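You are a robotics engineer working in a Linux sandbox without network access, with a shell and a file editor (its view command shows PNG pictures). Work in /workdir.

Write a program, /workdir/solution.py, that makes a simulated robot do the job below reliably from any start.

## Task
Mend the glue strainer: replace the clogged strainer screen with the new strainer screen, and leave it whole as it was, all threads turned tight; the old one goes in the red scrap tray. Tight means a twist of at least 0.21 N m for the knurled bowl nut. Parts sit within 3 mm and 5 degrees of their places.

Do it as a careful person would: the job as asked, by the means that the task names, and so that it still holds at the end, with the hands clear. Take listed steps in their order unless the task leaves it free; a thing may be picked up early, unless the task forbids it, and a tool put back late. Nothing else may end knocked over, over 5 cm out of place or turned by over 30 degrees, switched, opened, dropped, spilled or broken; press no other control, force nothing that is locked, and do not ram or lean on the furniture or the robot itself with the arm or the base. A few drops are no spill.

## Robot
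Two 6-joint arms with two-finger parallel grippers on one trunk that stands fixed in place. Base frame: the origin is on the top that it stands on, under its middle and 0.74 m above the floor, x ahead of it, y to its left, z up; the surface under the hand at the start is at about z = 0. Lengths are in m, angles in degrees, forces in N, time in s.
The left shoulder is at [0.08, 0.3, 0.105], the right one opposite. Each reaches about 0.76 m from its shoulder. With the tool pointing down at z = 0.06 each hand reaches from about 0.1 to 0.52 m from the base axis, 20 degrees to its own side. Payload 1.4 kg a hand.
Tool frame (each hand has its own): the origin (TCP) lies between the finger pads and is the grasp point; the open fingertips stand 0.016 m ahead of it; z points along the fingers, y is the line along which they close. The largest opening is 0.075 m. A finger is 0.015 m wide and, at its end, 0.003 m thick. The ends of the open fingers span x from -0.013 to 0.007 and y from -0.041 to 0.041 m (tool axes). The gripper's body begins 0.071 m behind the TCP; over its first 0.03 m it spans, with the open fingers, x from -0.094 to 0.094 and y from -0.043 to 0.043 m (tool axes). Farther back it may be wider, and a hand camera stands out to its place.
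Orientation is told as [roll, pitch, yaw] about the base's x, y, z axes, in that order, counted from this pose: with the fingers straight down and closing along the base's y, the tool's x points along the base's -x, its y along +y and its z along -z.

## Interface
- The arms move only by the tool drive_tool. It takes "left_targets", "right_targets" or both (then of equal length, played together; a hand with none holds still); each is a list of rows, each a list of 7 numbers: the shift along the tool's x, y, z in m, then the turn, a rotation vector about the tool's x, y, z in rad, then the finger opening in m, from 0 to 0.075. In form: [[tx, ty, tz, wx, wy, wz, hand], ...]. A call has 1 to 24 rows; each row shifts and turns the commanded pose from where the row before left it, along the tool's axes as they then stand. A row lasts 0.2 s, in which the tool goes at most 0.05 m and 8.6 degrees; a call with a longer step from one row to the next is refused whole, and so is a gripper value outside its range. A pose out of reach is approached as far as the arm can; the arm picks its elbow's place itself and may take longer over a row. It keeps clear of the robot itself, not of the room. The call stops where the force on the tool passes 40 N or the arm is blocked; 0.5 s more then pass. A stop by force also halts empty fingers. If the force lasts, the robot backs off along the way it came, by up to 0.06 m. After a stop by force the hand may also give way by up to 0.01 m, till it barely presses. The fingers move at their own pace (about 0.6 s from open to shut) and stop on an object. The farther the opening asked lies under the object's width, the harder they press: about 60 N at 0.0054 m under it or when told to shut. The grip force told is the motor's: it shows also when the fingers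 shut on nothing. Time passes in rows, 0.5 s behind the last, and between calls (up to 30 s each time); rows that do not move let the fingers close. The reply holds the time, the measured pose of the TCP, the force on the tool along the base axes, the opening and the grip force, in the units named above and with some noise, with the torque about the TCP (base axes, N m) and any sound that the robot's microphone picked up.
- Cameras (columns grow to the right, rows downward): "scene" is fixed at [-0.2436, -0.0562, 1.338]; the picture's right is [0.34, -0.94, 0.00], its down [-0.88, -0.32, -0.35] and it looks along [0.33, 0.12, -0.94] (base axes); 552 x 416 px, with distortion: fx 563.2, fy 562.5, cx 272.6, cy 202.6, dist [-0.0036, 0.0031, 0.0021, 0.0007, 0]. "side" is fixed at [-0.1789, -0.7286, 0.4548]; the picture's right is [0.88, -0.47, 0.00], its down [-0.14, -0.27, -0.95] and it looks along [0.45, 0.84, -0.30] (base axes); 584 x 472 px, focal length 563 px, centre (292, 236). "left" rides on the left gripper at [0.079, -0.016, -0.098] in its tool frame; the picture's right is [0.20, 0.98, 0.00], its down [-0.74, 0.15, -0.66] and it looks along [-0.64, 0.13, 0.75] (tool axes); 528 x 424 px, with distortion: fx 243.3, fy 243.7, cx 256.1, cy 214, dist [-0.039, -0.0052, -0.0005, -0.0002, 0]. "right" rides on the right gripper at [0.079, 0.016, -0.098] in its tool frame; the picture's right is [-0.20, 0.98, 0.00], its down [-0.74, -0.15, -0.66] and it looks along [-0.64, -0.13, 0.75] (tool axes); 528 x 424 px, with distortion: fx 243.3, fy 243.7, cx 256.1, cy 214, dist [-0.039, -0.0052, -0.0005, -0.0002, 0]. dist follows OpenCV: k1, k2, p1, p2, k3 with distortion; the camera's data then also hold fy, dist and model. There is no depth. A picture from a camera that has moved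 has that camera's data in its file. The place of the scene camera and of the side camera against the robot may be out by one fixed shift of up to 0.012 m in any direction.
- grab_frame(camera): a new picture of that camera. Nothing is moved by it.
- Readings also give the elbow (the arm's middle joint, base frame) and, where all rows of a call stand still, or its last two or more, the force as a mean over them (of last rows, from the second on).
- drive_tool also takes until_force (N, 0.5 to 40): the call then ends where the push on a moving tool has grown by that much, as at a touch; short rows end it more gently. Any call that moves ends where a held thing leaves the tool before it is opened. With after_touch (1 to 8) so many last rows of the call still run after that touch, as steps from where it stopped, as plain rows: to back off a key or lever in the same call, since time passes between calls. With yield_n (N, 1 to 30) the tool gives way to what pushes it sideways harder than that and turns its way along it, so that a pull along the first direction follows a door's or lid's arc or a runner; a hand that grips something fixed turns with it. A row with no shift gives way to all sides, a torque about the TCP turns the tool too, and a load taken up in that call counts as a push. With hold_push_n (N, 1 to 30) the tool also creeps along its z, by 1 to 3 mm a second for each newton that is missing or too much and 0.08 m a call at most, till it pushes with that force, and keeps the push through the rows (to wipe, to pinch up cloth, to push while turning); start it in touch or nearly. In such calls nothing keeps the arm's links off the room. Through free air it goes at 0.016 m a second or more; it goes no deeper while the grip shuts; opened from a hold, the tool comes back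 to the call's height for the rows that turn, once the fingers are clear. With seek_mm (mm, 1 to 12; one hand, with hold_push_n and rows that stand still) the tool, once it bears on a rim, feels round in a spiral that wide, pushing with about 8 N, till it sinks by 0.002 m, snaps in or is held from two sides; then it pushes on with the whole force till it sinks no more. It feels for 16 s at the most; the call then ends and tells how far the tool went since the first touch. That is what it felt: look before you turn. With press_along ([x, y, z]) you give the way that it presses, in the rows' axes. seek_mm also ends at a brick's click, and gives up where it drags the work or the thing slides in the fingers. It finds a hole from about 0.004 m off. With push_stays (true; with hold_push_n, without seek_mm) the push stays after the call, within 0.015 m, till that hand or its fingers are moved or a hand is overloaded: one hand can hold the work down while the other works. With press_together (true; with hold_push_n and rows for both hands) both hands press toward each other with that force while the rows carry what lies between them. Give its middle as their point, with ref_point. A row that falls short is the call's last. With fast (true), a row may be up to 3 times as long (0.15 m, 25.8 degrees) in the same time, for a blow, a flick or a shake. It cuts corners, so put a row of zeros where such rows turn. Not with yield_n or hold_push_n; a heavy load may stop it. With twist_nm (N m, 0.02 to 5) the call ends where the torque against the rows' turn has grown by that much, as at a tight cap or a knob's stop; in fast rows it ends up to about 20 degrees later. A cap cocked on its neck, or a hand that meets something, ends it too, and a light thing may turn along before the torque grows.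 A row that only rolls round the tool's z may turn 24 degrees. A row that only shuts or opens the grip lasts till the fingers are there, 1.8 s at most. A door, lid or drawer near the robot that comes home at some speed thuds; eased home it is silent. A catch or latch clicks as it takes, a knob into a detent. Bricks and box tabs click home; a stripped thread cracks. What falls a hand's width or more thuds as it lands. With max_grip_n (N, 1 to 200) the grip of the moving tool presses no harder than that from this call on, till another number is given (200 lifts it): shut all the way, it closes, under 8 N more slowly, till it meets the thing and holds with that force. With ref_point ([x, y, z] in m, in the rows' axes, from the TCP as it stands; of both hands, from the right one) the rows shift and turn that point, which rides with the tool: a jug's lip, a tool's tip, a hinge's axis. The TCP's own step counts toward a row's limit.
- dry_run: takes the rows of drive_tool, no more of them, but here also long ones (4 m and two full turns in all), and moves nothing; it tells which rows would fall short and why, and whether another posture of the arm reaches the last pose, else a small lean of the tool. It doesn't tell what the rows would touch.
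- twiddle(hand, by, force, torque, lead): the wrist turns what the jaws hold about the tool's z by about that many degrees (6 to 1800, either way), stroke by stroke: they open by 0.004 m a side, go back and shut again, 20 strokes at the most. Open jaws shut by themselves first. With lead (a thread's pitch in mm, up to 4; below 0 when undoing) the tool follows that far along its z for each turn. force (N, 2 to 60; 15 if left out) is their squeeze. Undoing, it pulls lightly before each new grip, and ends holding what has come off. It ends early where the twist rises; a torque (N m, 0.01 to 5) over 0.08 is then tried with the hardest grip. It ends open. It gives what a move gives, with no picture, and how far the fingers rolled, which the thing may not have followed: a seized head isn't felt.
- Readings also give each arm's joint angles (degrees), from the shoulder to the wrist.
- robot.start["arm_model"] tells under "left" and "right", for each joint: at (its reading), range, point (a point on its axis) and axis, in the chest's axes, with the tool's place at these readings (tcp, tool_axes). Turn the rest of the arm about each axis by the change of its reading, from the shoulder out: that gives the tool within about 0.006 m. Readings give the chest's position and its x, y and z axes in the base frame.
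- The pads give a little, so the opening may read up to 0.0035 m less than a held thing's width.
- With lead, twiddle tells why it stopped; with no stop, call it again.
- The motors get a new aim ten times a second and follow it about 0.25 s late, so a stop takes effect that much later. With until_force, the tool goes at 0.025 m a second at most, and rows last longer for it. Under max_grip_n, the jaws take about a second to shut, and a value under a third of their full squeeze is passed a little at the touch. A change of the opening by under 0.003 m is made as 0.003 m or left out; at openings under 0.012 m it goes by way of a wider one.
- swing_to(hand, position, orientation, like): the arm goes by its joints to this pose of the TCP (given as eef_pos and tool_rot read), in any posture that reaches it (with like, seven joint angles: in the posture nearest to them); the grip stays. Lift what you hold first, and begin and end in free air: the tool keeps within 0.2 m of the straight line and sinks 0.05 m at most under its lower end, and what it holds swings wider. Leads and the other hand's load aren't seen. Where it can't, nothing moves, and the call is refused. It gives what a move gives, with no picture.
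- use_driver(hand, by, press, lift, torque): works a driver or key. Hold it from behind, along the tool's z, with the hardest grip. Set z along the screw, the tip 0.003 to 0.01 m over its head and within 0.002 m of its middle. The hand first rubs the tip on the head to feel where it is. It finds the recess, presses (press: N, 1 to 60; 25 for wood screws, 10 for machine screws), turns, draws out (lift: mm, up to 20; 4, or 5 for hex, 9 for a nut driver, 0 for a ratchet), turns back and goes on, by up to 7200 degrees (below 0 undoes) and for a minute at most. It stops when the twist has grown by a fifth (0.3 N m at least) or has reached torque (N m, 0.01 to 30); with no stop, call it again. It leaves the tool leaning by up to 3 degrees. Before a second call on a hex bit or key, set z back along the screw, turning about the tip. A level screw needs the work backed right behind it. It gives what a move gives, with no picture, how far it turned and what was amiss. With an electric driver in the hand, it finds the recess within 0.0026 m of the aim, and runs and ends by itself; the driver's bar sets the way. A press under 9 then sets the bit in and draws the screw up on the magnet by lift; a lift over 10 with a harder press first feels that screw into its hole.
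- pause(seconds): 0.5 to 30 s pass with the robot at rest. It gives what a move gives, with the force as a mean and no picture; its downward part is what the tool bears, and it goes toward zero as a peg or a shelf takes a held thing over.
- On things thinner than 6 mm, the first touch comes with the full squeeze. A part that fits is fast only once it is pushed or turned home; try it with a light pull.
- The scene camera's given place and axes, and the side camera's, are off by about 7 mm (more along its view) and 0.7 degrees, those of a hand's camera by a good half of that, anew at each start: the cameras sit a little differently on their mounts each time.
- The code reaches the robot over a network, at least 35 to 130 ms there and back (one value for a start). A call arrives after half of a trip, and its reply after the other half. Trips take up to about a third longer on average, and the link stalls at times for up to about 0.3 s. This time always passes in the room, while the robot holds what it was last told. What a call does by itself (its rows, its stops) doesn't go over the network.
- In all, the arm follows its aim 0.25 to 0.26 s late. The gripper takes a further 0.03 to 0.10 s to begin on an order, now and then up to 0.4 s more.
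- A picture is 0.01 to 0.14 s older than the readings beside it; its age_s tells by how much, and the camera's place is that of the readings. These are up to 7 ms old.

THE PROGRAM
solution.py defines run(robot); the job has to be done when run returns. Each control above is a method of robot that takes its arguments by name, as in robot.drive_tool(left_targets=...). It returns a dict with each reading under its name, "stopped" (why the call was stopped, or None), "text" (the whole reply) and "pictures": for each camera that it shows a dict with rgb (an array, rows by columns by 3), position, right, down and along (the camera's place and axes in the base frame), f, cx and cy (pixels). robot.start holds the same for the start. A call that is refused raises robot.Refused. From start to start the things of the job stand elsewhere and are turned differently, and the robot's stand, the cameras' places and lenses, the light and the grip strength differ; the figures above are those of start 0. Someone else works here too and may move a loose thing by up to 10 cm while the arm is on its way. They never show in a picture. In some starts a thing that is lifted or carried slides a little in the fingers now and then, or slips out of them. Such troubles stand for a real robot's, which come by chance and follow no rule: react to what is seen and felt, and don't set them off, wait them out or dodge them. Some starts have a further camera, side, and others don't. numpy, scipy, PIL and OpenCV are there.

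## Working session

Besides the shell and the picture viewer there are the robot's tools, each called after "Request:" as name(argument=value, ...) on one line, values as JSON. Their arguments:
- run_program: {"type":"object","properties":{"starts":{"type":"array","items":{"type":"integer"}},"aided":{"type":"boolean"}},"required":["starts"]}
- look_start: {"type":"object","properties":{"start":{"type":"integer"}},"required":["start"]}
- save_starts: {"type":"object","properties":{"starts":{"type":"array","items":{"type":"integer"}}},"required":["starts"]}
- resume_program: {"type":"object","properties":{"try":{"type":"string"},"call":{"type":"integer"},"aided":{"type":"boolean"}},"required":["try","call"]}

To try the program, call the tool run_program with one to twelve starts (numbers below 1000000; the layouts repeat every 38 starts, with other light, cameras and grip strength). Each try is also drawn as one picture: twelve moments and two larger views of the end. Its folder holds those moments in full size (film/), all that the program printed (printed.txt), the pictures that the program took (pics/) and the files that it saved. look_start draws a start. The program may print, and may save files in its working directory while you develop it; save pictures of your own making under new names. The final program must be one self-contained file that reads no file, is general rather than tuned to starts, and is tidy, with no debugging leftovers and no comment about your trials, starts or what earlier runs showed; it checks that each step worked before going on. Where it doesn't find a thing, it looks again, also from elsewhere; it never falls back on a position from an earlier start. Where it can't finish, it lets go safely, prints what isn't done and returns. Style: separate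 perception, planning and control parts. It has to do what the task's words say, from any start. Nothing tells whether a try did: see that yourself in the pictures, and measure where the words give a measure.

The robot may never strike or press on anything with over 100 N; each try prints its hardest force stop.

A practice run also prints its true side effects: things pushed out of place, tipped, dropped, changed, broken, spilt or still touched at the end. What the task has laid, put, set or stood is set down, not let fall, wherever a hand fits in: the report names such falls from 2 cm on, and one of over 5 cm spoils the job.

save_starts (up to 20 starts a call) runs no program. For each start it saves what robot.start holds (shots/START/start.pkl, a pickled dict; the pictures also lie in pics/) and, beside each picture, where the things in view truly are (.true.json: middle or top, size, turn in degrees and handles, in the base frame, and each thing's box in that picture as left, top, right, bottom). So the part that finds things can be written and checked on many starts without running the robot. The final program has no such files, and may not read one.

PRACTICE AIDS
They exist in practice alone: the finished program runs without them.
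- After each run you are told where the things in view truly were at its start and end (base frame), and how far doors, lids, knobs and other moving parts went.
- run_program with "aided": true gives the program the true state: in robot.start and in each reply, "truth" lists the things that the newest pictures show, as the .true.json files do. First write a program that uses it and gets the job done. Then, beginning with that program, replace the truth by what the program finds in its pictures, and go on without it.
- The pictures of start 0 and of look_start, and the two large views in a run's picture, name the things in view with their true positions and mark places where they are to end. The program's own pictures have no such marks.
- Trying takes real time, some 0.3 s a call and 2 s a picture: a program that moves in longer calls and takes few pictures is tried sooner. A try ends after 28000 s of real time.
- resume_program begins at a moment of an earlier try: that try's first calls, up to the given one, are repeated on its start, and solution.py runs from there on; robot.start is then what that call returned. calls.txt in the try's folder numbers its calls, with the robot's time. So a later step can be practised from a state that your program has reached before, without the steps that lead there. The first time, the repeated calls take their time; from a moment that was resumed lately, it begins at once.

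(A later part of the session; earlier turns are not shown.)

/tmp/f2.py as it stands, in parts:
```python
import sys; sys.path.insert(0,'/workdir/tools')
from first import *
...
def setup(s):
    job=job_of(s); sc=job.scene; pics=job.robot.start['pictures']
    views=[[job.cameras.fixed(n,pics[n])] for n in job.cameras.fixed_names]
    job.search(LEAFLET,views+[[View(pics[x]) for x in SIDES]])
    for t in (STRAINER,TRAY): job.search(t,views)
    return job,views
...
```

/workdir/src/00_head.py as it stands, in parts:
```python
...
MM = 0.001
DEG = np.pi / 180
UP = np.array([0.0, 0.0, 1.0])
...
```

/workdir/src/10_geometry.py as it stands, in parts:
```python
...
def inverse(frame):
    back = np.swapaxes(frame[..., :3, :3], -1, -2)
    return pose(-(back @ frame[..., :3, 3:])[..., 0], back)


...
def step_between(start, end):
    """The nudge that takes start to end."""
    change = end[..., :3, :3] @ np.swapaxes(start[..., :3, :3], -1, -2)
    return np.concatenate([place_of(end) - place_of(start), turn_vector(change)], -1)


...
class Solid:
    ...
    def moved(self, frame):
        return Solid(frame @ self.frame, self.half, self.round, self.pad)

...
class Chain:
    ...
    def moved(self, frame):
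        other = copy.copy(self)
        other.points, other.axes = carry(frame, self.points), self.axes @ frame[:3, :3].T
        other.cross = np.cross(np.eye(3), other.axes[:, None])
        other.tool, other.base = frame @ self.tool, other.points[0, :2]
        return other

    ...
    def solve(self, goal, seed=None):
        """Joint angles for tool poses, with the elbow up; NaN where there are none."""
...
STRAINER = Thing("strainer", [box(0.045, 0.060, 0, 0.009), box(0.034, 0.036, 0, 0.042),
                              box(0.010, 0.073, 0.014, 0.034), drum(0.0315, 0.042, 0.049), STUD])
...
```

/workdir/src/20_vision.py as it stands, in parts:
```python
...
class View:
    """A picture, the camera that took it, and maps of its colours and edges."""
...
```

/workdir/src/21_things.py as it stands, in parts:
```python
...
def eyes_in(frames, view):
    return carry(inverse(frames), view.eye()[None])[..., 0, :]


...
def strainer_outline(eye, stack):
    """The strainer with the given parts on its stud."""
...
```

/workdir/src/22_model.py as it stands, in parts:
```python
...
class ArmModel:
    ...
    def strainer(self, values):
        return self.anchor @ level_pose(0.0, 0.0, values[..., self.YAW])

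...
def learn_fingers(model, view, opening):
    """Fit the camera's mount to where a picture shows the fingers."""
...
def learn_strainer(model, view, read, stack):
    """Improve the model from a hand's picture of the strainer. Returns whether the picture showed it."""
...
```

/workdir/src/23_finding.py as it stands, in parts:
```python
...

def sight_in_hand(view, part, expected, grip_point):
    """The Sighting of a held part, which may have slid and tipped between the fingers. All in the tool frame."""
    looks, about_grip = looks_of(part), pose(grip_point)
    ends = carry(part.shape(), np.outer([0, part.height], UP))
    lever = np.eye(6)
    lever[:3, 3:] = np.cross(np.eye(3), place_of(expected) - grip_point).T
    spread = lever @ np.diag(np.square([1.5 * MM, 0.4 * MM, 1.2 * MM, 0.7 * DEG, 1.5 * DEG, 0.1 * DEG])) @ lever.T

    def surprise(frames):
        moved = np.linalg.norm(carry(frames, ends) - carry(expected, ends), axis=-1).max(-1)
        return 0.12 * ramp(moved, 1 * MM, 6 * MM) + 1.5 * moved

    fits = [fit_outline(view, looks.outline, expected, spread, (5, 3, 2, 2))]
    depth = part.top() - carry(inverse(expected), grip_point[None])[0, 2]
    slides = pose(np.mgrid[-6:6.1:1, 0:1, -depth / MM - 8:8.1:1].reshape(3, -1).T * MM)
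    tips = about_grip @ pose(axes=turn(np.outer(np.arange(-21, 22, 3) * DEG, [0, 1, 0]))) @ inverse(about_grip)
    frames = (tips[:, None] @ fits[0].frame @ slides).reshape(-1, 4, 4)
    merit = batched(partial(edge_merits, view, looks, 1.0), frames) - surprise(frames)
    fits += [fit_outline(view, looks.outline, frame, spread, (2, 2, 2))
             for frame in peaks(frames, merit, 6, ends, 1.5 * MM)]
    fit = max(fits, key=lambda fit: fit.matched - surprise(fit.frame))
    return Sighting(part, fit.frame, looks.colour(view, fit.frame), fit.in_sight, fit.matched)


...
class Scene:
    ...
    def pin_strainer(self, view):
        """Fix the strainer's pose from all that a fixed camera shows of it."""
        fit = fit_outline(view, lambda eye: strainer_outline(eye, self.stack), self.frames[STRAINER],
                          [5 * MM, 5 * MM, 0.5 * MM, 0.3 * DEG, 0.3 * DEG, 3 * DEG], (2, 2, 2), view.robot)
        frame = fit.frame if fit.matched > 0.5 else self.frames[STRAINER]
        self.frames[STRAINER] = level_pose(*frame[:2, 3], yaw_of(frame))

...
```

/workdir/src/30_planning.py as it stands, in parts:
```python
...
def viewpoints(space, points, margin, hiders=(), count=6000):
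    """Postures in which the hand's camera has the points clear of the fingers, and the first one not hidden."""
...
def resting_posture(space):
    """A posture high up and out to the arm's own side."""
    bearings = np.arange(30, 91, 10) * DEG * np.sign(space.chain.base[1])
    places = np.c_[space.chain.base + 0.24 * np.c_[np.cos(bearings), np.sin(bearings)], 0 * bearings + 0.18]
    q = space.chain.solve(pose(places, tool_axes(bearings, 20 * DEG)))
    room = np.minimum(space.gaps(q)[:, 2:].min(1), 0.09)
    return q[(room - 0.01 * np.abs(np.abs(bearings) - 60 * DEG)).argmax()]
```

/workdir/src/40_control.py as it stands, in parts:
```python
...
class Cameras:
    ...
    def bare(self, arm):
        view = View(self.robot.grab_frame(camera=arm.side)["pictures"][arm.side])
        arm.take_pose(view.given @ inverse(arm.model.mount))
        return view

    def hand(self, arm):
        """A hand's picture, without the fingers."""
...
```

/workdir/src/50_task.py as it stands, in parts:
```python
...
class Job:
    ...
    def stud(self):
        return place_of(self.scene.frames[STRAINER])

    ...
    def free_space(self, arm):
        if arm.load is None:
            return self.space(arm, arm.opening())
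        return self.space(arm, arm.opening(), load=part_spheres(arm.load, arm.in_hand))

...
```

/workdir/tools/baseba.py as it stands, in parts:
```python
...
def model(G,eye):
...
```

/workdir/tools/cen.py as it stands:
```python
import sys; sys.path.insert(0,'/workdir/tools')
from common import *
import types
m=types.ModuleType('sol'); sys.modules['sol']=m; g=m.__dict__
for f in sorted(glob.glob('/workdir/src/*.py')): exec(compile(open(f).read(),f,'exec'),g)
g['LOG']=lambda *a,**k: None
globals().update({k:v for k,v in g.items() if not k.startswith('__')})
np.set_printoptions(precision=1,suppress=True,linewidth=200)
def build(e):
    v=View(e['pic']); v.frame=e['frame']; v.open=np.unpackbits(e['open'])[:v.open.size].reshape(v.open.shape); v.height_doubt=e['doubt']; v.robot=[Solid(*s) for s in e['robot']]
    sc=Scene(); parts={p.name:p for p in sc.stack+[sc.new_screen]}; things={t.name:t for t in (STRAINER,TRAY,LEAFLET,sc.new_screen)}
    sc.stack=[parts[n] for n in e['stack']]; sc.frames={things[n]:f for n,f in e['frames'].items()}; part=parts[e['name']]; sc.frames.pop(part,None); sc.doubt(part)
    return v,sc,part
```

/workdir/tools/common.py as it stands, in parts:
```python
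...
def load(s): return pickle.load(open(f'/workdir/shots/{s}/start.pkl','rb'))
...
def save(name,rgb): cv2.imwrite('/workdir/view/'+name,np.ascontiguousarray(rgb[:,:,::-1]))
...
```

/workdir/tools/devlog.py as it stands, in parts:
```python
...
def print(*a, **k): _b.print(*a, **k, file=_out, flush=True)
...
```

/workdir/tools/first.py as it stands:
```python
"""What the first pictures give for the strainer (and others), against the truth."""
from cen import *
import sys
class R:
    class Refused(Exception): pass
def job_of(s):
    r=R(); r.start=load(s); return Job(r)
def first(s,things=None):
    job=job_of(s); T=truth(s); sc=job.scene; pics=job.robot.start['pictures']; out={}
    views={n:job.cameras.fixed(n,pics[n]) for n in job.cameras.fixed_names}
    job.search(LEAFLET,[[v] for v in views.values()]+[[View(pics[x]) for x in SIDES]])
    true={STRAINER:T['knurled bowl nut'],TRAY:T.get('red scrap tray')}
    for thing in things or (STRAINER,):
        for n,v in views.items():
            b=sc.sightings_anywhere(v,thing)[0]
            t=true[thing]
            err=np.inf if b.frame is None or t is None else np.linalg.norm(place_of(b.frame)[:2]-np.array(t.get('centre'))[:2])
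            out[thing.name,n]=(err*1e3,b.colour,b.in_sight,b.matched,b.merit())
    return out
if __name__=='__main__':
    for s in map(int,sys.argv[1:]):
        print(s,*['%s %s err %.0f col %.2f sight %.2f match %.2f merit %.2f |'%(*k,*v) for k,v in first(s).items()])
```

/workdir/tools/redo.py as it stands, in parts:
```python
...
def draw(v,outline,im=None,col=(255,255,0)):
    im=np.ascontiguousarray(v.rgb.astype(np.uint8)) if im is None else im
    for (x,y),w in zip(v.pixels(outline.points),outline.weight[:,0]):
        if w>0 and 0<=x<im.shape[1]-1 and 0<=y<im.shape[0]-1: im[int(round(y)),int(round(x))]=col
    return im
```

```bash
cd /workdir/tools && ls ../runs/043_start185/pics | tail -14 | grep png | tr '\n' ' '; cat > /tmp/f3.py <<'EOF'
import sys; sys.path.insert(0,'/workdir/tools'); sys.path.insert(0,'/tmp')
from f2 import *
import cen
cen.g['LOG']=lambda tag,**k: print('  ',tag,'sight %.2f match %.2f'%(k['fit'].in_sight,k['fit'].matched),step_between(k['expected'],k['fit'].frame)/np.repeat([MM,DEG],3)) if tag=='strainer' else None
job,views=setup(185); sc=job.scene; sc.pin_strainer(views[0][0]); sc.stack[0]=sc.new_screen
for a in job.arms: a.at_rest=resting_posture(job.free_space(a)); a.model.anchor=sc.frames[STRAINER]
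arm=job.arms[1]; pts=job.stud()+np.outer([0,0.15],UP)
def count(): return [len(viewpoints(job.free_space(arm),pts,m)) for m in (0.05,0.035,0.021)]
print(count())
def pic(n):
    f=glob.glob(f'/workdir/runs/043_start185/pics/{n:03d}_*.png')[0]; p=json.load(open(f[:-3]+'json')); p['rgb']=cv2.imread(f)[:,:,::-1]
    job.robot.grab_frame=lambda camera:{'pictures':{camera:p}}
    v=View(p); arm.read=arm.chain.solve(v.given@inverse(arm.model.mount))
for n,op in ((429,0.075),(431,0.045),(433,0.025),(435,0.075)):
    pic(n); learn_fingers(arm.model,job.cameras.bare(arm),op); print(n,len(arm.model.sightings),arm.model.values[12:18]/np.repeat([MM,DEG],3))
print(count(),arm.read/DEG)
pic(436); v=job.cameras.hand(arm); print(learn_strainer(arm.model,v,arm.read,sc.stack)); print(arm.model.values[:6]/DEG,count())
from redo import draw
save('m.png',cv2.resize(draw(v,strainer_outline(eyes_in(arm.model.strainer(arm.model.values),v),sc.stack).moved(arm.model.strainer(arm.model.values))),None,fx=1.6,fy=1.6))
EOF
OMP_NUM_THREADS=1 python /tmp/f3.py
```

```text
349_left.png 424_scene.png 429_right.png 431_right.png 433_right.png 435_right.png 436_right.png [32, 45, 47]
429 1 [-5.4 -0.2  6.4  0.1  0.2 -0.2]
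431 2 [-5.6 -0.1  6.7  0.2  0.1 -0.2]
433 3 [-5.9  0.2  6.9  0.2  0.1 -0. ]
435 4 [-5.8  0.1  6.7  0.2  0.2 -0.1]
[25, 36, 38] [ 63.3 -15.7  99.2  63.2  80.4 -14.4]
   strainer sight 1.00 match 0.71 [ -4.9  23.8  27.9 -12.2   2.   -0.9]
True
[-1.2 -2.3  2.1  3.5  1.6 -1.2] [0, 0, 0]
```

View /workdir/view/m.png

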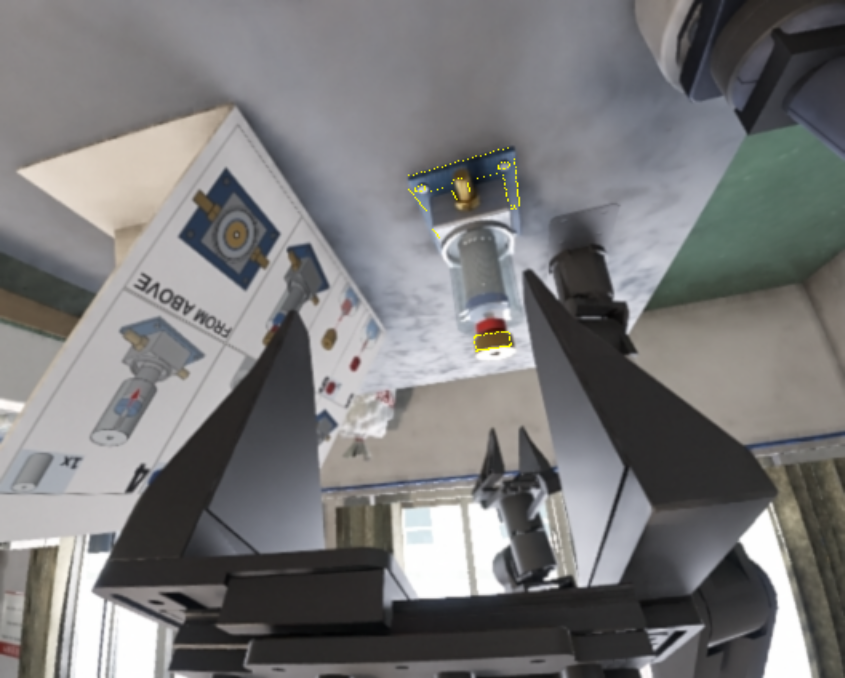

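```bash
cd /workdir; cat src/50_task.py
```

```text
# ======================================================================================
# Task
# ======================================================================================

ASIDE, SCRAP, STUD_SEAT = "aside", "into the tray", "onto the stud"
MOST_STAGES, MOST_SETBACKS, MOST_PUTS = 100, 10, 2
PRESS = 5 * MM          # how far the command goes beyond a seat; the soft joints make a few newtons of it
TRIAL_SHIFTS = np.array([(0, 0), (-2, 0), (2, 0), (0, 2), (0, -2), (-4, 0), (4, 0)]) * MM    # along and across the hand
# Ever tighter ways to take a part: the open fingers' play, the least room, and how far loose things beside it may give.
TIGHTER = np.array([(10, 6, 0), (6, 3, 0), (4, -3, 0), (4, -3, 3), (4, -3, 7)]) * MM
TWIST_STOP, TWIST_PROOF = 0.35, 0.40    # N m; well over what the nut needs, as the joints' friction shows in them


@dataclass
class Grip:
    """A way to take a part."""
    arm: Arm
    part: Part
    tilt: float
    in_hand: np.ndarray
    heading: float
    opening: float
    give: float
    room: float
    tool: np.ndarray    # the hand's pose as it shuts

    def resembles(self, other):
        """From 0 to 1, how much this is the same grip at the same place."""
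        difference = step_between(self.tool, other.tool) / np.repeat([0.03, 40 * DEG], 3)
        return np.exp(-difference @ difference) * (self.arm is other.arm and self.part is other.part)


class Job:
    def __init__(self, robot):
        self.robot, self.scene = robot, Scene()
        self.arms = [Arm(robot, side) for side in SIDES]    # the one nearer the strainer comes first, once known
        self.cameras = Cameras(robot, self.arms)
        self.at_work = None         # the arm that is not resting
        self.way_back = None        # the pose straight above its hand while that is down among things
        self.calibrated = []
        self.old_screen, *kept = self.scene.stack
        self.wanted, self.nut = [self.scene.new_screen] + kept, kept[-1]
        self.turns_out = 0.0        # how far the nut has been turned off its seat
        self.tight = False          # whether it has been tightened anew
        self.dropped = set()        # parts that have slipped out and not been taken up since
        self.stack_is_sure = True   # whether nothing has gone wrong since what is on the stud was last checked
        self.setbacks = 0           # since a part last reached its goal
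        self.grips_tried = []       # likewise
        self.puts_tried = 0         # since a part was last taken

    # ---- getting about

    def stud(self):
        return place_of(self.scene.frames[STRAINER])

    def other(self, arm):
        return self.arms[1 - self.arms.index(arm)]

    def nearest_arm(self, place):
        return min(self.arms, key=lambda arm: np.linalg.norm(place[:2] - arm.chain.base))

    def space(self, arm, opening, without=(), load=np.empty((0, 4)), give=0.0):
        """Where the arm is free to be while the other one rests."""
        other = self.other(arm)
        solids = arm_capsules(other.model.body, other.at_rest) + [foot_guard(each.chain) for each in self.arms]
        return Space(arm.model, self.scene.solids(without, give) + self.scene.unsafe() + solids, opening, load)

    def free_space(self, arm):
        if arm.load is None:
            return self.space(arm, arm.opening())
        return self.space(arm, arm.opening(), load=part_spheres(arm.load, arm.in_hand))

    def travel(self, arm, goal):
        """Go round everything to a posture or a tool pose."""
        space = self.free_space(arm)
        goal = space.chain.solve(goal) if goal.ndim == 2 else goal
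        if not np.isfinite(goal).all():
            raise Trouble("a pose is out of reach")
        for margin in (MARGIN, MARGIN / 2, MARGIN / 4):
            route = space.route(arm.joints(), goal, margin)
            if route is not None:
                LOG('travel', arm=arm, route=route, margin=margin)
                return arm.follow(route)
        raise Trouble("there is no free way")

    def come_over(self, arm, tool):
        self.travel(arm, tool)
        self.way_back = tool

    def back_out(self, arm, pace=0.012):
        """Go back up the way the hand came, as far as the arm reaches."""
        if self.way_back is None:
            return
        tools = nudge(arm.tool(), np.outer(np.linspace(1, 0.1, 10), step_between(arm.tool(), self.way_back)))
        space = self.free_space(arm)
        q = space.chain.solve(tools, arm.joints())
        tools = tools[np.isfinite(q).all(1) & (space.slack(q) > -2 * DEG)]
        if len(tools):
            arm.slide(tools[0], pace)
        self.way_back = None

    def rest(self, arm):
        posture = resting_posture(self.free_space(arm))
        self.travel(arm, posture)
        arm.at_rest = posture

    def employ(self, arm):
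        """Make this the arm at work, with the other one resting."""
        other = self.other(arm)
        if self.at_work is arm:
            other.wake(arm.reading)
        if self.at_work is other or place_of(other.tool())[2] < 0.15:
            self.rest(other)
            arm.wake(other.reading)
        self.at_work = arm

    # ---- looking

    def survey(self):
        """Find the things in the first pictures, and again with both arms out of the way."""
        scene, pictures, names = self.scene, self.robot.start["pictures"], self.cameras.fixed_names
        views = [[self.cameras.fixed(name, pictures[name])] for name in names]
        hands = [View(pictures[side]) for side in SIDES]
        self.search(LEAFLET, views + [hands])
        self.search(STRAINER, views)
        for arm in self.arms:
            arm.wake(self.other(arm).reading)
            self.rest(arm)
        self.at_work = self.arms[-1]
        views = [first + [self.cameras.fixed(name)] for first, name in zip(views, names)]
        for thing in (LEAFLET, STRAINER, TRAY, scene.new_screen):
            self.search(thing, views)
        if STRAINER not in scene.frames:
            self.find(STRAINER, pose())
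        scene.pin_strainer(views[0][-1])
        for arm in self.arms:
            arm.model.anchor = scene.frames[STRAINER]
        self.arms = [self.nearest_arm(self.stud()), self.other(self.nearest_arm(self.stud()))]
        self.calibrate(self.arms[0])
        if TRAY not in scene.frames:
            self.find(TRAY, pose())
        if scene.new_screen not in scene.frames:
            scene.doubt(scene.new_screen)

    def search(self, thing, groups):
        """Look for a thing in one group of pictures after the other."""
        return any(self.scene.search(views, thing) for views in groups)

    def calibrate(self, arm):
        """Learn how the arm truly stands, from its camera's view of its fingers and of the strainer."""
        self.employ(arm)
        if arm in self.calibrated:
            return
        points = self.stud() + np.outer([0.0, 0.15], UP)
        tried, good = [], 0
        while good < 6:
            if len(tried) == 12:
                raise Trouble(f"the {arm.side} hand's camera does not make out the strainer")
            self.travel(arm, self.viewpoint(arm, points, MARGIN if good else 0.05, tried))
            for opening in () if tried else (FULL_OPENING, 0.045, 0.025, FULL_OPENING):
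                arm.set_jaws(opening)
                learn_fingers(arm.model, self.cameras.bare(arm), arm.opening())
            tried.append(arm.joints())
            good += learn_strainer(arm.model, self.cameras.hand(arm), arm.read, self.scene.stack)
        self.calibrated.append(arm)

    def viewpoint(self, arm, points, margin, tried=(), hiders=(), unlike=np.inf):
        """A posture from which the hand sees the points: a near one, that differs from those tried by `unlike`."""
        for share in (1, 0.7):
            postures = viewpoints(self.free_space(arm), points, share * margin, hiders)
            if len(postures):
                effort = np.linalg.norm(postures - arm.joints(), axis=1)
                novelty = np.linalg.norm(postures[:, None] - tried, axis=2).min(1) if tried else 0
                LOG('viewpoints', n=len(postures))
                return postures[(np.minimum(novelty, unlike) - 0.2 * effort).argmax()]
        raise Trouble("there is no place to look from")

    def loose_things(self):
        return [thing for thing in self.scene.frames if thing is not STRAINER and self.scene.knows(thing)]

    def watch(self):
        """See from the scene camera whether someone has moved something. Returns the things that show."""
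        view, frames, seen = self.cameras.fixed("scene"), self.scene.frames, []
        for thing in self.loose_things():
            was = frames[thing]
            seen += [thing] * self.scene.track(view, thing)
            if apart(frames[thing], was) < 12 * MM:
                frames[thing] = was
        return seen

    def look(self, arm, at_stud=False):
        """Take a picture with the hand; learn from it how the load sits and where the stud is."""
        view = self.cameras.hand(arm)
        if arm.load is not None:
            self.check_load(arm, view)
        if at_stud:
            learn_strainer(arm.model, view, arm.read, self.scene.stack)
        LOG('look', arm=arm, view=view, job=self)
        return view

    def check_load(self, arm, view):
        if not arm.holds(arm.load):
            raise Trouble(f"the {arm.load.name} has slipped out of the fingers")
        camera, view.frame = view.frame, arm.model.true_mount()
        sighting = sight_in_hand(view, arm.load, arm.in_hand, GRIP_POINT)
        LOG('held', before=arm.in_hand, best=sighting)
        if sighting.matched > 0.5:
            arm.in_hand = sighting.frame
        view.leave_out(arm.load.body[0].moved(arm.in_hand).corners())
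        view.frame = camera

    def look_down(self, arm):
        """Bring up to date where the things round the hand are. Returns those seen, and those missed."""
        view, scene = self.look(arm), self.scene
        near = [thing for thing in self.loose_things()
                if thing is not LEAFLET and apart(scene.frames[thing], arm.tool()) < 0.2]
        seen = [thing for thing in near if scene.track(view, thing)]
        return seen, [thing for thing in near if thing not in seen and not scene.hides(view, thing)]

    def look_at(self, frame, tried=()):
        """Take a picture of what is round a spot on the top, with a hand in a posture unlike those tried."""
        arm, spot = self.at_work, place_of(frame) + 0.02 * UP
        if arm.load is None and np.linalg.norm(spot[:2] - arm.chain.base) > 0.45:
            arm = self.nearest_arm(spot)
        if self.calibrated:
            self.calibrate(arm)
        self.employ(arm)
        points = spot + np.vstack([np.outer([0, 0.065], UP), ring(0.04, -0.02)])
        margin, hiders = MARGIN if self.calibrated else 0.05, self.scene.solids(self.scene.fallen)
        self.travel(arm, self.viewpoint(arm, points, margin, tried, hiders, 70 * DEG))
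        return self.look(arm)

    def pose_on_stud(self, part):
        """How a part sits on the stud as seen from two sides, or None if it is not there."""
        arm, tried, views = self.arms[0], [], []
        self.calibrate(arm)
        for _ in range(2):
            self.travel(arm, self.viewpoint(arm, self.stud() + np.outer([0.0, 0.15], UP), MARGIN, tried))
            tried.append(arm.joints())
            views.append(self.look(arm, at_stud=True))
        return self.scene.pose_on_stud(views, part)

    def find(self, thing, start):
        """Look for a thing with the hands: where the fixed cameras see something like it, then all round `start`."""
        scene = self.scene
        scene.remove(thing)
        self.rest(self.at_work)
        hints = [sighting for name in self.cameras.fixed_names
                 for sighting in scene.sightings_anywhere(self.cameras.fixed(name), thing) if sighting.merit() > 0.9]
        hints.sort(key=Sighting.merit, reverse=True)
        spots = grid((0.0, 0.45), (-0.5, 0.51), 0.05)
        spots = spots[np.min([solid.distance(place_of(spots)) for solid in scene.solids()], 0) > 0.02]
        spots = [hint.frame for hint in hints] + sorted(spots, key=partial(apart, start))
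        while spots:
            spot = spots.pop(0)
            with suppress(Trouble):
                if scene.search([self.look_at(spot)], thing) and self.confirm(thing):
                    return
                spots = [other for other in spots if apart(other, spot) > 0.08]
            scene.remove(thing)
        self.setbacks += MOST_SETBACKS // 3
        raise Trouble(f"the {thing.name} is nowhere to be seen")

    def confirm(self, thing):
        """Whether a thing shows when the hand looks straight at it; a fallen part has to from three sides."""
        scene, tried, misses = self.scene, [], 0
        if thing in scene.fallen:
            scene.doubt(thing)
        while misses < 2 and len(tried) < 7:
            view = self.look_at(scene.frames[thing], tried)
            tried.append(self.at_work.joints())
            if not scene.track(view, thing):
                misses += 1
            elif thing not in scene.fallen or len(scene.fallen[thing]) == 3:
                return True
        return False

    def recover(self, part):
        """Find out where and how a part rests that is lost or in doubt."""
        scene, start = self.scene, self.at_work.tool()
        if part not in scene.frames or not self.confirm(part):
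            scene.remove(part)
            frame = self.pose_on_stud(part) if len(scene.stack) <= self.level(part) else None
            if frame is None:
                self.find(part, start)
            else:
                part.tilt, scene.unseated[part], self.stack_is_sure = STANDING, frame, True
                scene.stack.append(part)
        LOG('NOTE', what=f'found {part.name} tilt {part.tilt / DEG} at {place_of(self.scene.frame(part)) * 1e3} yaw {yaw_of(self.scene.frame(part)) / DEG:.0f} true {_true(part.name)}')
        del scene.fallen[part]

    # ---- taking hold

    def goal_place(self, part, goal):
        if goal is SCRAP:
            return place_of(self.scene.frames[TRAY]) + TRAY_FLOOR * UP
        return self.stud() + part.seat * UP

    def work_space(self, arm, part, on_stud, opening=None, give=0.0):
        """Where the hand is free to be while it takes a part or puts it down."""
        return self.space(arm, opening or opening_for(part), [part] + self.scene.stack * on_stud, give=give)

    def heading_at(self, arm, part, in_hand, goal):
        """The best heading for putting a part at its goal, and the room that it leaves."""
        place, on_stud = self.goal_place(part, goal)[None], goal is STUD_SEAT
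        if on_stud and (part.tilt != STANDING or not sees_stud(pitch_of(in_hand), 4 * DEG)):
            return 0.0, -1.0
        headings, room = best_headings(self.work_space(arm, part, on_stud), place, in_hand, hover_height(on_stud),
                                       arm.chain.bearing(place)[:, None] + HEADINGS)
< truncated lines 311-479 >
...e("the place is not free")
        miss = self.lower(arm, place, heading)
        if miss > 9 * MM and self.puts_tried <= MOST_PUTS:
            scene.obstacles.append(drum(0.03, 0, 0.02, *place[:2]))
            raise Trouble(f"the {part.name} finds no level place to rest on")
        scene.frames[part] = level_pose(*arm.load_frame()[:2, 3], heading, place[2])
        self.let_go(arm)
        self.way_back = raised(arm.tool(), clear_height(part, arm.in_hand))
        tipped, part.tilt = part.tilt != STANDING, resting_tilt(part.tilt)
        self.back_out(arm)
        if part in self.look_down(arm)[1] or tipped or abs(miss) > 9 * MM:
            scene.doubt(part)

    def put_aside(self, arm, goal=ASIDE):
        """Let the load wait on the top, on its way to a goal; nearer to standing if it is not and the grip allows."""
        part, target = arm.load, self.goal_place(arm.load, goal)
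        tilts = dict.fromkeys([part.tilt, *put_tilts(part, arm.in_hand, np.arange(0, 20, 4) * DEG)])
        for tilt in sorted(tilts, key=lambda tilt: abs(resting_tilt(tilt))):
            held, in_hand = part.tilted(tilt), retilted(part, arm.in_hand, tilt)
            space = self.space(arm, opening_for(part), load=part_spheres(held, in_hand))
            found = parking_place(space, self.scene.bare_places(), held, in_hand, target,
                                  self.nearest_arm(target).chain.base)
            if found is not None:
                LOG('NOTE', what=f'aside {part.name} tilt {part.tilt / DEG:.0f} -> {tilt / DEG:.0f} pitch {pitch_of(in_hand) / DEG:.0f} at {found[0] * 1e3}') if part.tilt or tilt else None
                unsure = self.puts_tried > MOST_PUTS or (part.one_way and tilt != part.tilt)
                part.tilt, arm.in_hand = tilt, in_hand
                self.set_down(arm, *found)
                if unsure:
                    self.scene.doubt(part)
                return
        raise Trouble(f"there is no place for the {part.name}")

    def over_stud(self, arm, heading, height, aside=(0, 0)):
        """The tool pose that holds the load on the stud's axis with its underside at a height."""
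        return tool_for(self.stud() + [*aside, height], heading, arm.in_hand)

    def load_height(self, arm):
        return place_of(arm.load_frame())[2]

    def take_aim(self, arm):
        """Look at the load and the stud."""
        self.look(arm, at_stud=True)
        if not is_firm(arm.load, arm.in_hand):
            raise Trouble(f"the {arm.load.name} has slid in the fingers")

    def thread_on(self, arm, heading, rest):
        """Bring the load over the stud and down to the height `rest`, or at least past its entry."""
        part = arm.load
        self.come_over(arm, self.over_stud(arm, heading, hover_height(True)))
        self.take_aim(arm)
        arm.settle(self.over_stud(arm, heading, hover_height(True)), 1.5 * MM)
        for along, across in TRIAL_SHIFTS:
            aside = (turn(heading * UP) @ [along, across, 0])[:2]
            if part.entry < STUD_TOP:
                arm.slide(self.over_stud(arm, heading, part.entry + 12 * MM), 0.008)
                self.take_aim(arm)
            for height in (8, 5.5, 3):
                arm.close_in(self.over_stud(arm, heading, part.entry + height * MM, aside))
                if height == 8:
                    self.take_aim(arm)
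            if self.load_height(arm) > part.entry + 8 * MM:
                raise Trouble(f"the {part.name} meets something too early")
            LOG('entry', arm=arm, job=self)
            arm.close_in(self.over_stud(arm, heading, max(part.entry - 9 * MM, rest - PRESS), aside), 0.003)
            LOG('entered', arm=arm, job=self)
            if self.load_height(arm) < max(part.entry - 5 * MM, rest + 2 * MM):
                return
            LOG('NOTE', what='did not enter')
            arm.slide(self.over_stud(arm, heading, part.entry + 12 * MM))
        raise Trouble(f"the {part.name} does not go onto the stud")

    def put_on_stud(self, arm, heading):
        part = arm.load
        if part is self.nut:
            self.start_thread(arm, heading)
        else:
            self.thread_on(arm, heading, part.seat)
            arm.slide(self.over_stud(arm, heading, part.seat - PRESS), 0.005)
            self.look(arm)
            LOG('seated', arm=arm, job=self)
            if self.load_height(arm) > part.seat + 3 * MM:
                raise Trouble(f"the {part.name} does not go down to its seat")
        self.let_go(arm)
        self.scene.stack.append(part)

    # ---- the nut

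    def nut_height(self):
        return self.nut.seat + THREAD_PITCH * np.clip(self.turns_out, 0, THREAD_TURNS)

    def stroke(self, arm, in_hand, start, end, press=0.0, **options):
        """Turn the hand round the stud from one heading to another, along the thread if it holds the nut."""
        u = np.linspace(0, 1, int(abs(end - start) / (7.8 * DEG)) + 2)[1:]
        before = self.nut_height()
        self.turns_out += (end - start) / (2 * np.pi) * (arm.load is not None)
        heights = before + (self.nut_height() - before) * u - press
        return arm.sweep(tool_for(self.stud() + np.outer(heights, UP), start + (end - start) * u, in_hand), **options)

    def hand_heading(self, arm, near):
        return near + wrap(yaw_of(arm.tool()) + np.pi - near)

    def regrip(self, arm, in_hand, start, end):
        """Open, turn the hand back and shut it on the nut again."""
        arm.set_jaws(opening_for(self.nut))
        arm.load = None
        hindrance = self.stroke(arm, in_hand, start, end)
        if hindrance:
            raise Trouble(f"the hand was held up: {hindrance}")
        place = self.stud() + self.nut_height() * UP
        arm.settle(tool_for(place, end, in_hand), 1.5 * MM, 2)
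        self.shut_on(arm, self.nut, pose(place))

    def lifts(self, arm, in_hand, heading):
        """Whether the nut follows a light pull."""
        before, place = self.load_height(arm), self.stud() + self.nut_height() * UP
        arm.slide(tool_for(place + 9 * MM * UP, heading, in_hand), 0.004)
        LOG('pull', rise=self.load_height(arm) - before, arm=arm)
        if self.load_height(arm) - before > 4 * MM:
            return True
        arm.slide(tool_for(place, heading, in_hand))
        return False

    def strokes(self, arm, in_hand, middle):
        first, last = stroke_headings(self.work_space(arm, self.nut, True), self.stud(), self.nut, in_hand, middle)
        LOG('strokes', first=(first - middle) / DEG, last=(last - middle) / DEG)
        if last - first < 40 * DEG:
            raise Trouble("there is no room to turn the nut")
        return first, last

    def reach_nut(self, grip):
        grip.arm.slide(tool_for(self.stud() + self.nut_height() * UP, grip.heading, grip.in_hand))
        self.look(grip.arm, at_stud=True)
        return self.strokes(grip.arm, grip.in_hand, grip.heading)

    def unscrew(self, grip):
        arm, in_hand, heading = grip.arm, grip.in_hand, grip.heading
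        first, last = self.reach_nut(grip)
        if self.turns_out > THREAD_TURNS - 0.5:
            self.regrip(arm, in_hand, heading, heading)
            if self.lifts(arm, in_hand, heading):
                return
        while self.turns_out < 2 * THREAD_TURNS:
            self.regrip(arm, in_hand, heading, first)
            heading = first
            for end in [grip.heading, last] if self.turns_out > THREAD_TURNS - 0.5 else [last]:
                hindrance = self.stroke(arm, in_hand, heading, end)
                LOG('undo', turns=self.turns_out, arm=arm, stop=hindrance)
                if hindrance:
                    raise Trouble(f"the nut does not turn: {hindrance}")
                heading = end
                if end == grip.heading and self.lifts(arm, in_hand, heading):
                    return
        raise Trouble("the nut does not come off")

    def start_thread(self, arm, heading):
        """Set the nut on the stud and turn it till the thread holds it."""
        self.turns_out = THREAD_TURNS
        first, _ = self.strokes(arm, arm.in_hand, heading)
        self.thread_on(arm, heading, self.nut_height())
        end = max(first + 10 * DEG, heading - 70 * DEG)
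        self.stroke(arm, arm.in_hand, heading, end, 4 * MM, twist_nm=TWIST_STOP)
        LOG('screw', turns=self.turns_out, arm=arm)
        if self.lifts(arm, arm.in_hand, self.hand_heading(arm, end)):
            self.back_out(arm)
            self.put_aside(arm, STUD_SEAT)
            self.scene.doubt(self.nut)
            raise Trouble("the thread does not take the nut")

    def is_tight(self, arm):
        """Whether the nut stands the twist that it has to."""
        return any(arm.twist(-1.5 * DEG) > TWIST_PROOF for _ in range(8))

    def tighten(self):
        grip = self.choose_grip(self.nut, ASIDE)
        arm, in_hand, heading = grip.arm, grip.in_hand, grip.heading
        self.calibrate(arm)
        arm.set_jaws(grip.opening)
        self.come_over(arm, tool_for(self.stud() + (hover_height(True) + 0.012) * UP, heading, in_hand))
        self.look(arm, at_stud=True)
        first, last = self.reach_nut(grip)
        while self.turns_out > -THREAD_TURNS:
            self.regrip(arm, in_hand, heading, last)
            hindrance = self.stroke(arm, in_hand, last, first, 3 * MM, twist_nm=TWIST_STOP)
            LOG('screw', turns=self.turns_out, arm=arm, stop=hindrance)
            if hindrance and self.is_tight(arm):
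                LOG('tight', arm=arm)
                self.let_go(arm)
                if self.turns_out > THREAD_TURNS / 3:
                    self.scene.unseated[self.nut] = raised(self.scene.frames[STRAINER], self.nut_height())
                    raise Trouble("the nut has jammed above its seat")
                self.tight = True
                return
            heading = self.hand_heading(arm, (first + last) / 2)
            self.turns_out += (heading - first) / (2 * np.pi)
        raise Trouble("the nut does not come tight")

    # ---- the order of the work

    def level(self, part):
        """How many parts belong below it on the stud."""
        return 0 if part is self.old_screen else self.wanted.index(part)

    def next_part(self):
        """The part that has to be dealt with next, or None if all are where they belong."""
        scene, old = self.scene, self.old_screen
        if self.at_work.load is not None:
            return self.at_work.load
        if scene.fallen:
            return next(iter(scene.fallen))
        if scene.unseated or scene.stack != self.wanted[:len(scene.stack)]:
            return scene.stack[-1]
        if (not scene.in_tray(old) or old in self.dropped) and self.goal_of(old) is SCRAP:
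            return old
        return next((part for part in self.wanted if part not in scene.stack), None)

    def goal_of(self, part):
        if part is self.old_screen:
            return ASIDE if any(map(self.scene.in_tray, self.wanted)) else SCRAP
        below = [other for other in self.scene.stack if other is not part]
        return STUD_SEAT if below == self.wanted[:self.level(part)] else ASIDE

    def put(self, arm, goal):
        """Put the load at its goal, or where it can be taken with a better grip. Returns whether it got there."""
        part, self.puts_tried = arm.load, self.puts_tried + 1
        heading, room = (None, -1) if goal is ASIDE else self.heading_at(arm, part, arm.in_hand, goal)
        if room < ENOUGH or (goal is STUD_SEAT and (self.puts_tried > MOST_PUTS or not is_firm(part, arm.in_hand))):
            self.put_aside(arm, goal)
            return goal is ASIDE
        if goal is SCRAP:
            self.set_down(arm, self.goal_place(part, SCRAP), heading, in_tray=True)
        else:
            self.put_on_stud(arm, heading)
        return True

    def advance(self):
        """Do the next stage of the work."""
        part, scene = self.next_part(), self.scene
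        LOG('STEP', part=part and (part.name + ' ' + self.goal_of(part)))
        if part is None:
            self.tighten()
            self.leave()
            if self.old_screen not in self.watch():
                scene.doubt(self.old_screen)
        elif part is self.at_work.load:
            if self.put(self.at_work, self.goal_of(part)):
                self.setbacks, self.grips_tried = 0, []
        elif not scene.knows(part):
            self.recover(part)
        elif not self.stack_is_sure:
            self.check_stack()
        else:
            self.take(part, self.goal_of(part))

    def come_clear(self):
        """Bring the hand up from among the things, open unless it carries a part."""
        arm = self.at_work
        if arm.load is not None and arm.load not in self.scene.stack and not arm.holds(arm.load):
            LOG('DROP', part=arm.load, arm=arm)
            self.scene.lose(arm.load)
            self.dropped.add(arm.load)
            arm.load = None
        if arm.load in self.scene.stack or (arm.load is None and arm.jaws == 0):
            arm.set_jaws(max(arm.opening() + 0.015, 0.05))
            arm.load = None
        self.back_out(arm)

    def undone(self):
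        """What is left of the job."""
        left = [] if self.scene.in_tray(self.old_screen) else ["the clogged screen is not in the scrap tray"]
        left += [f"the {part.name} is not in its place" for part in self.wanted
                 if part not in self.scene.stack or part in self.scene.unseated]
        return left + ([] if self.tight else ["the nut has not been tightened"])

    def work(self):
        self.survey()
        for _ in range(MOST_STAGES):
            if not self.undone():
                return
            try:
                self.advance()
            except Trouble as trouble:
                LOG('TROUBLE', what=str(trouble))
                print(f"Setback: {trouble}.")
                self.setbacks, self.stack_is_sure = self.setbacks + 1, False
                if self.setbacks > MOST_SETBACKS // 2:
                    self.dropped.clear()
                if self.setbacks > MOST_SETBACKS:
                    raise
            with suppress(Trouble):
                self.come_clear()
        raise Trouble("the work does not get on")

    def leave(self):
        """Put down what is held, and take the hands away."""
        arm = self.at_work
        for _ in range(MOST_PUTS + 2 if arm else 0):
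            with suppress(Trouble):
                self.come_clear()
                if arm.load is not None:
                    self.put(arm, ASIDE)
                return self.rest(arm)

    def run(self):
        try:
            self.work()
            print("Done: the strainer has its new screen and is tight; the old screen is in the tray.")
        except Trouble as trouble:
            print(f"Stopped: {trouble}. Not done:", "; ".join(self.undone()))
        finally:
            self.leave()


def run(robot):
    Job(robot).run()
```

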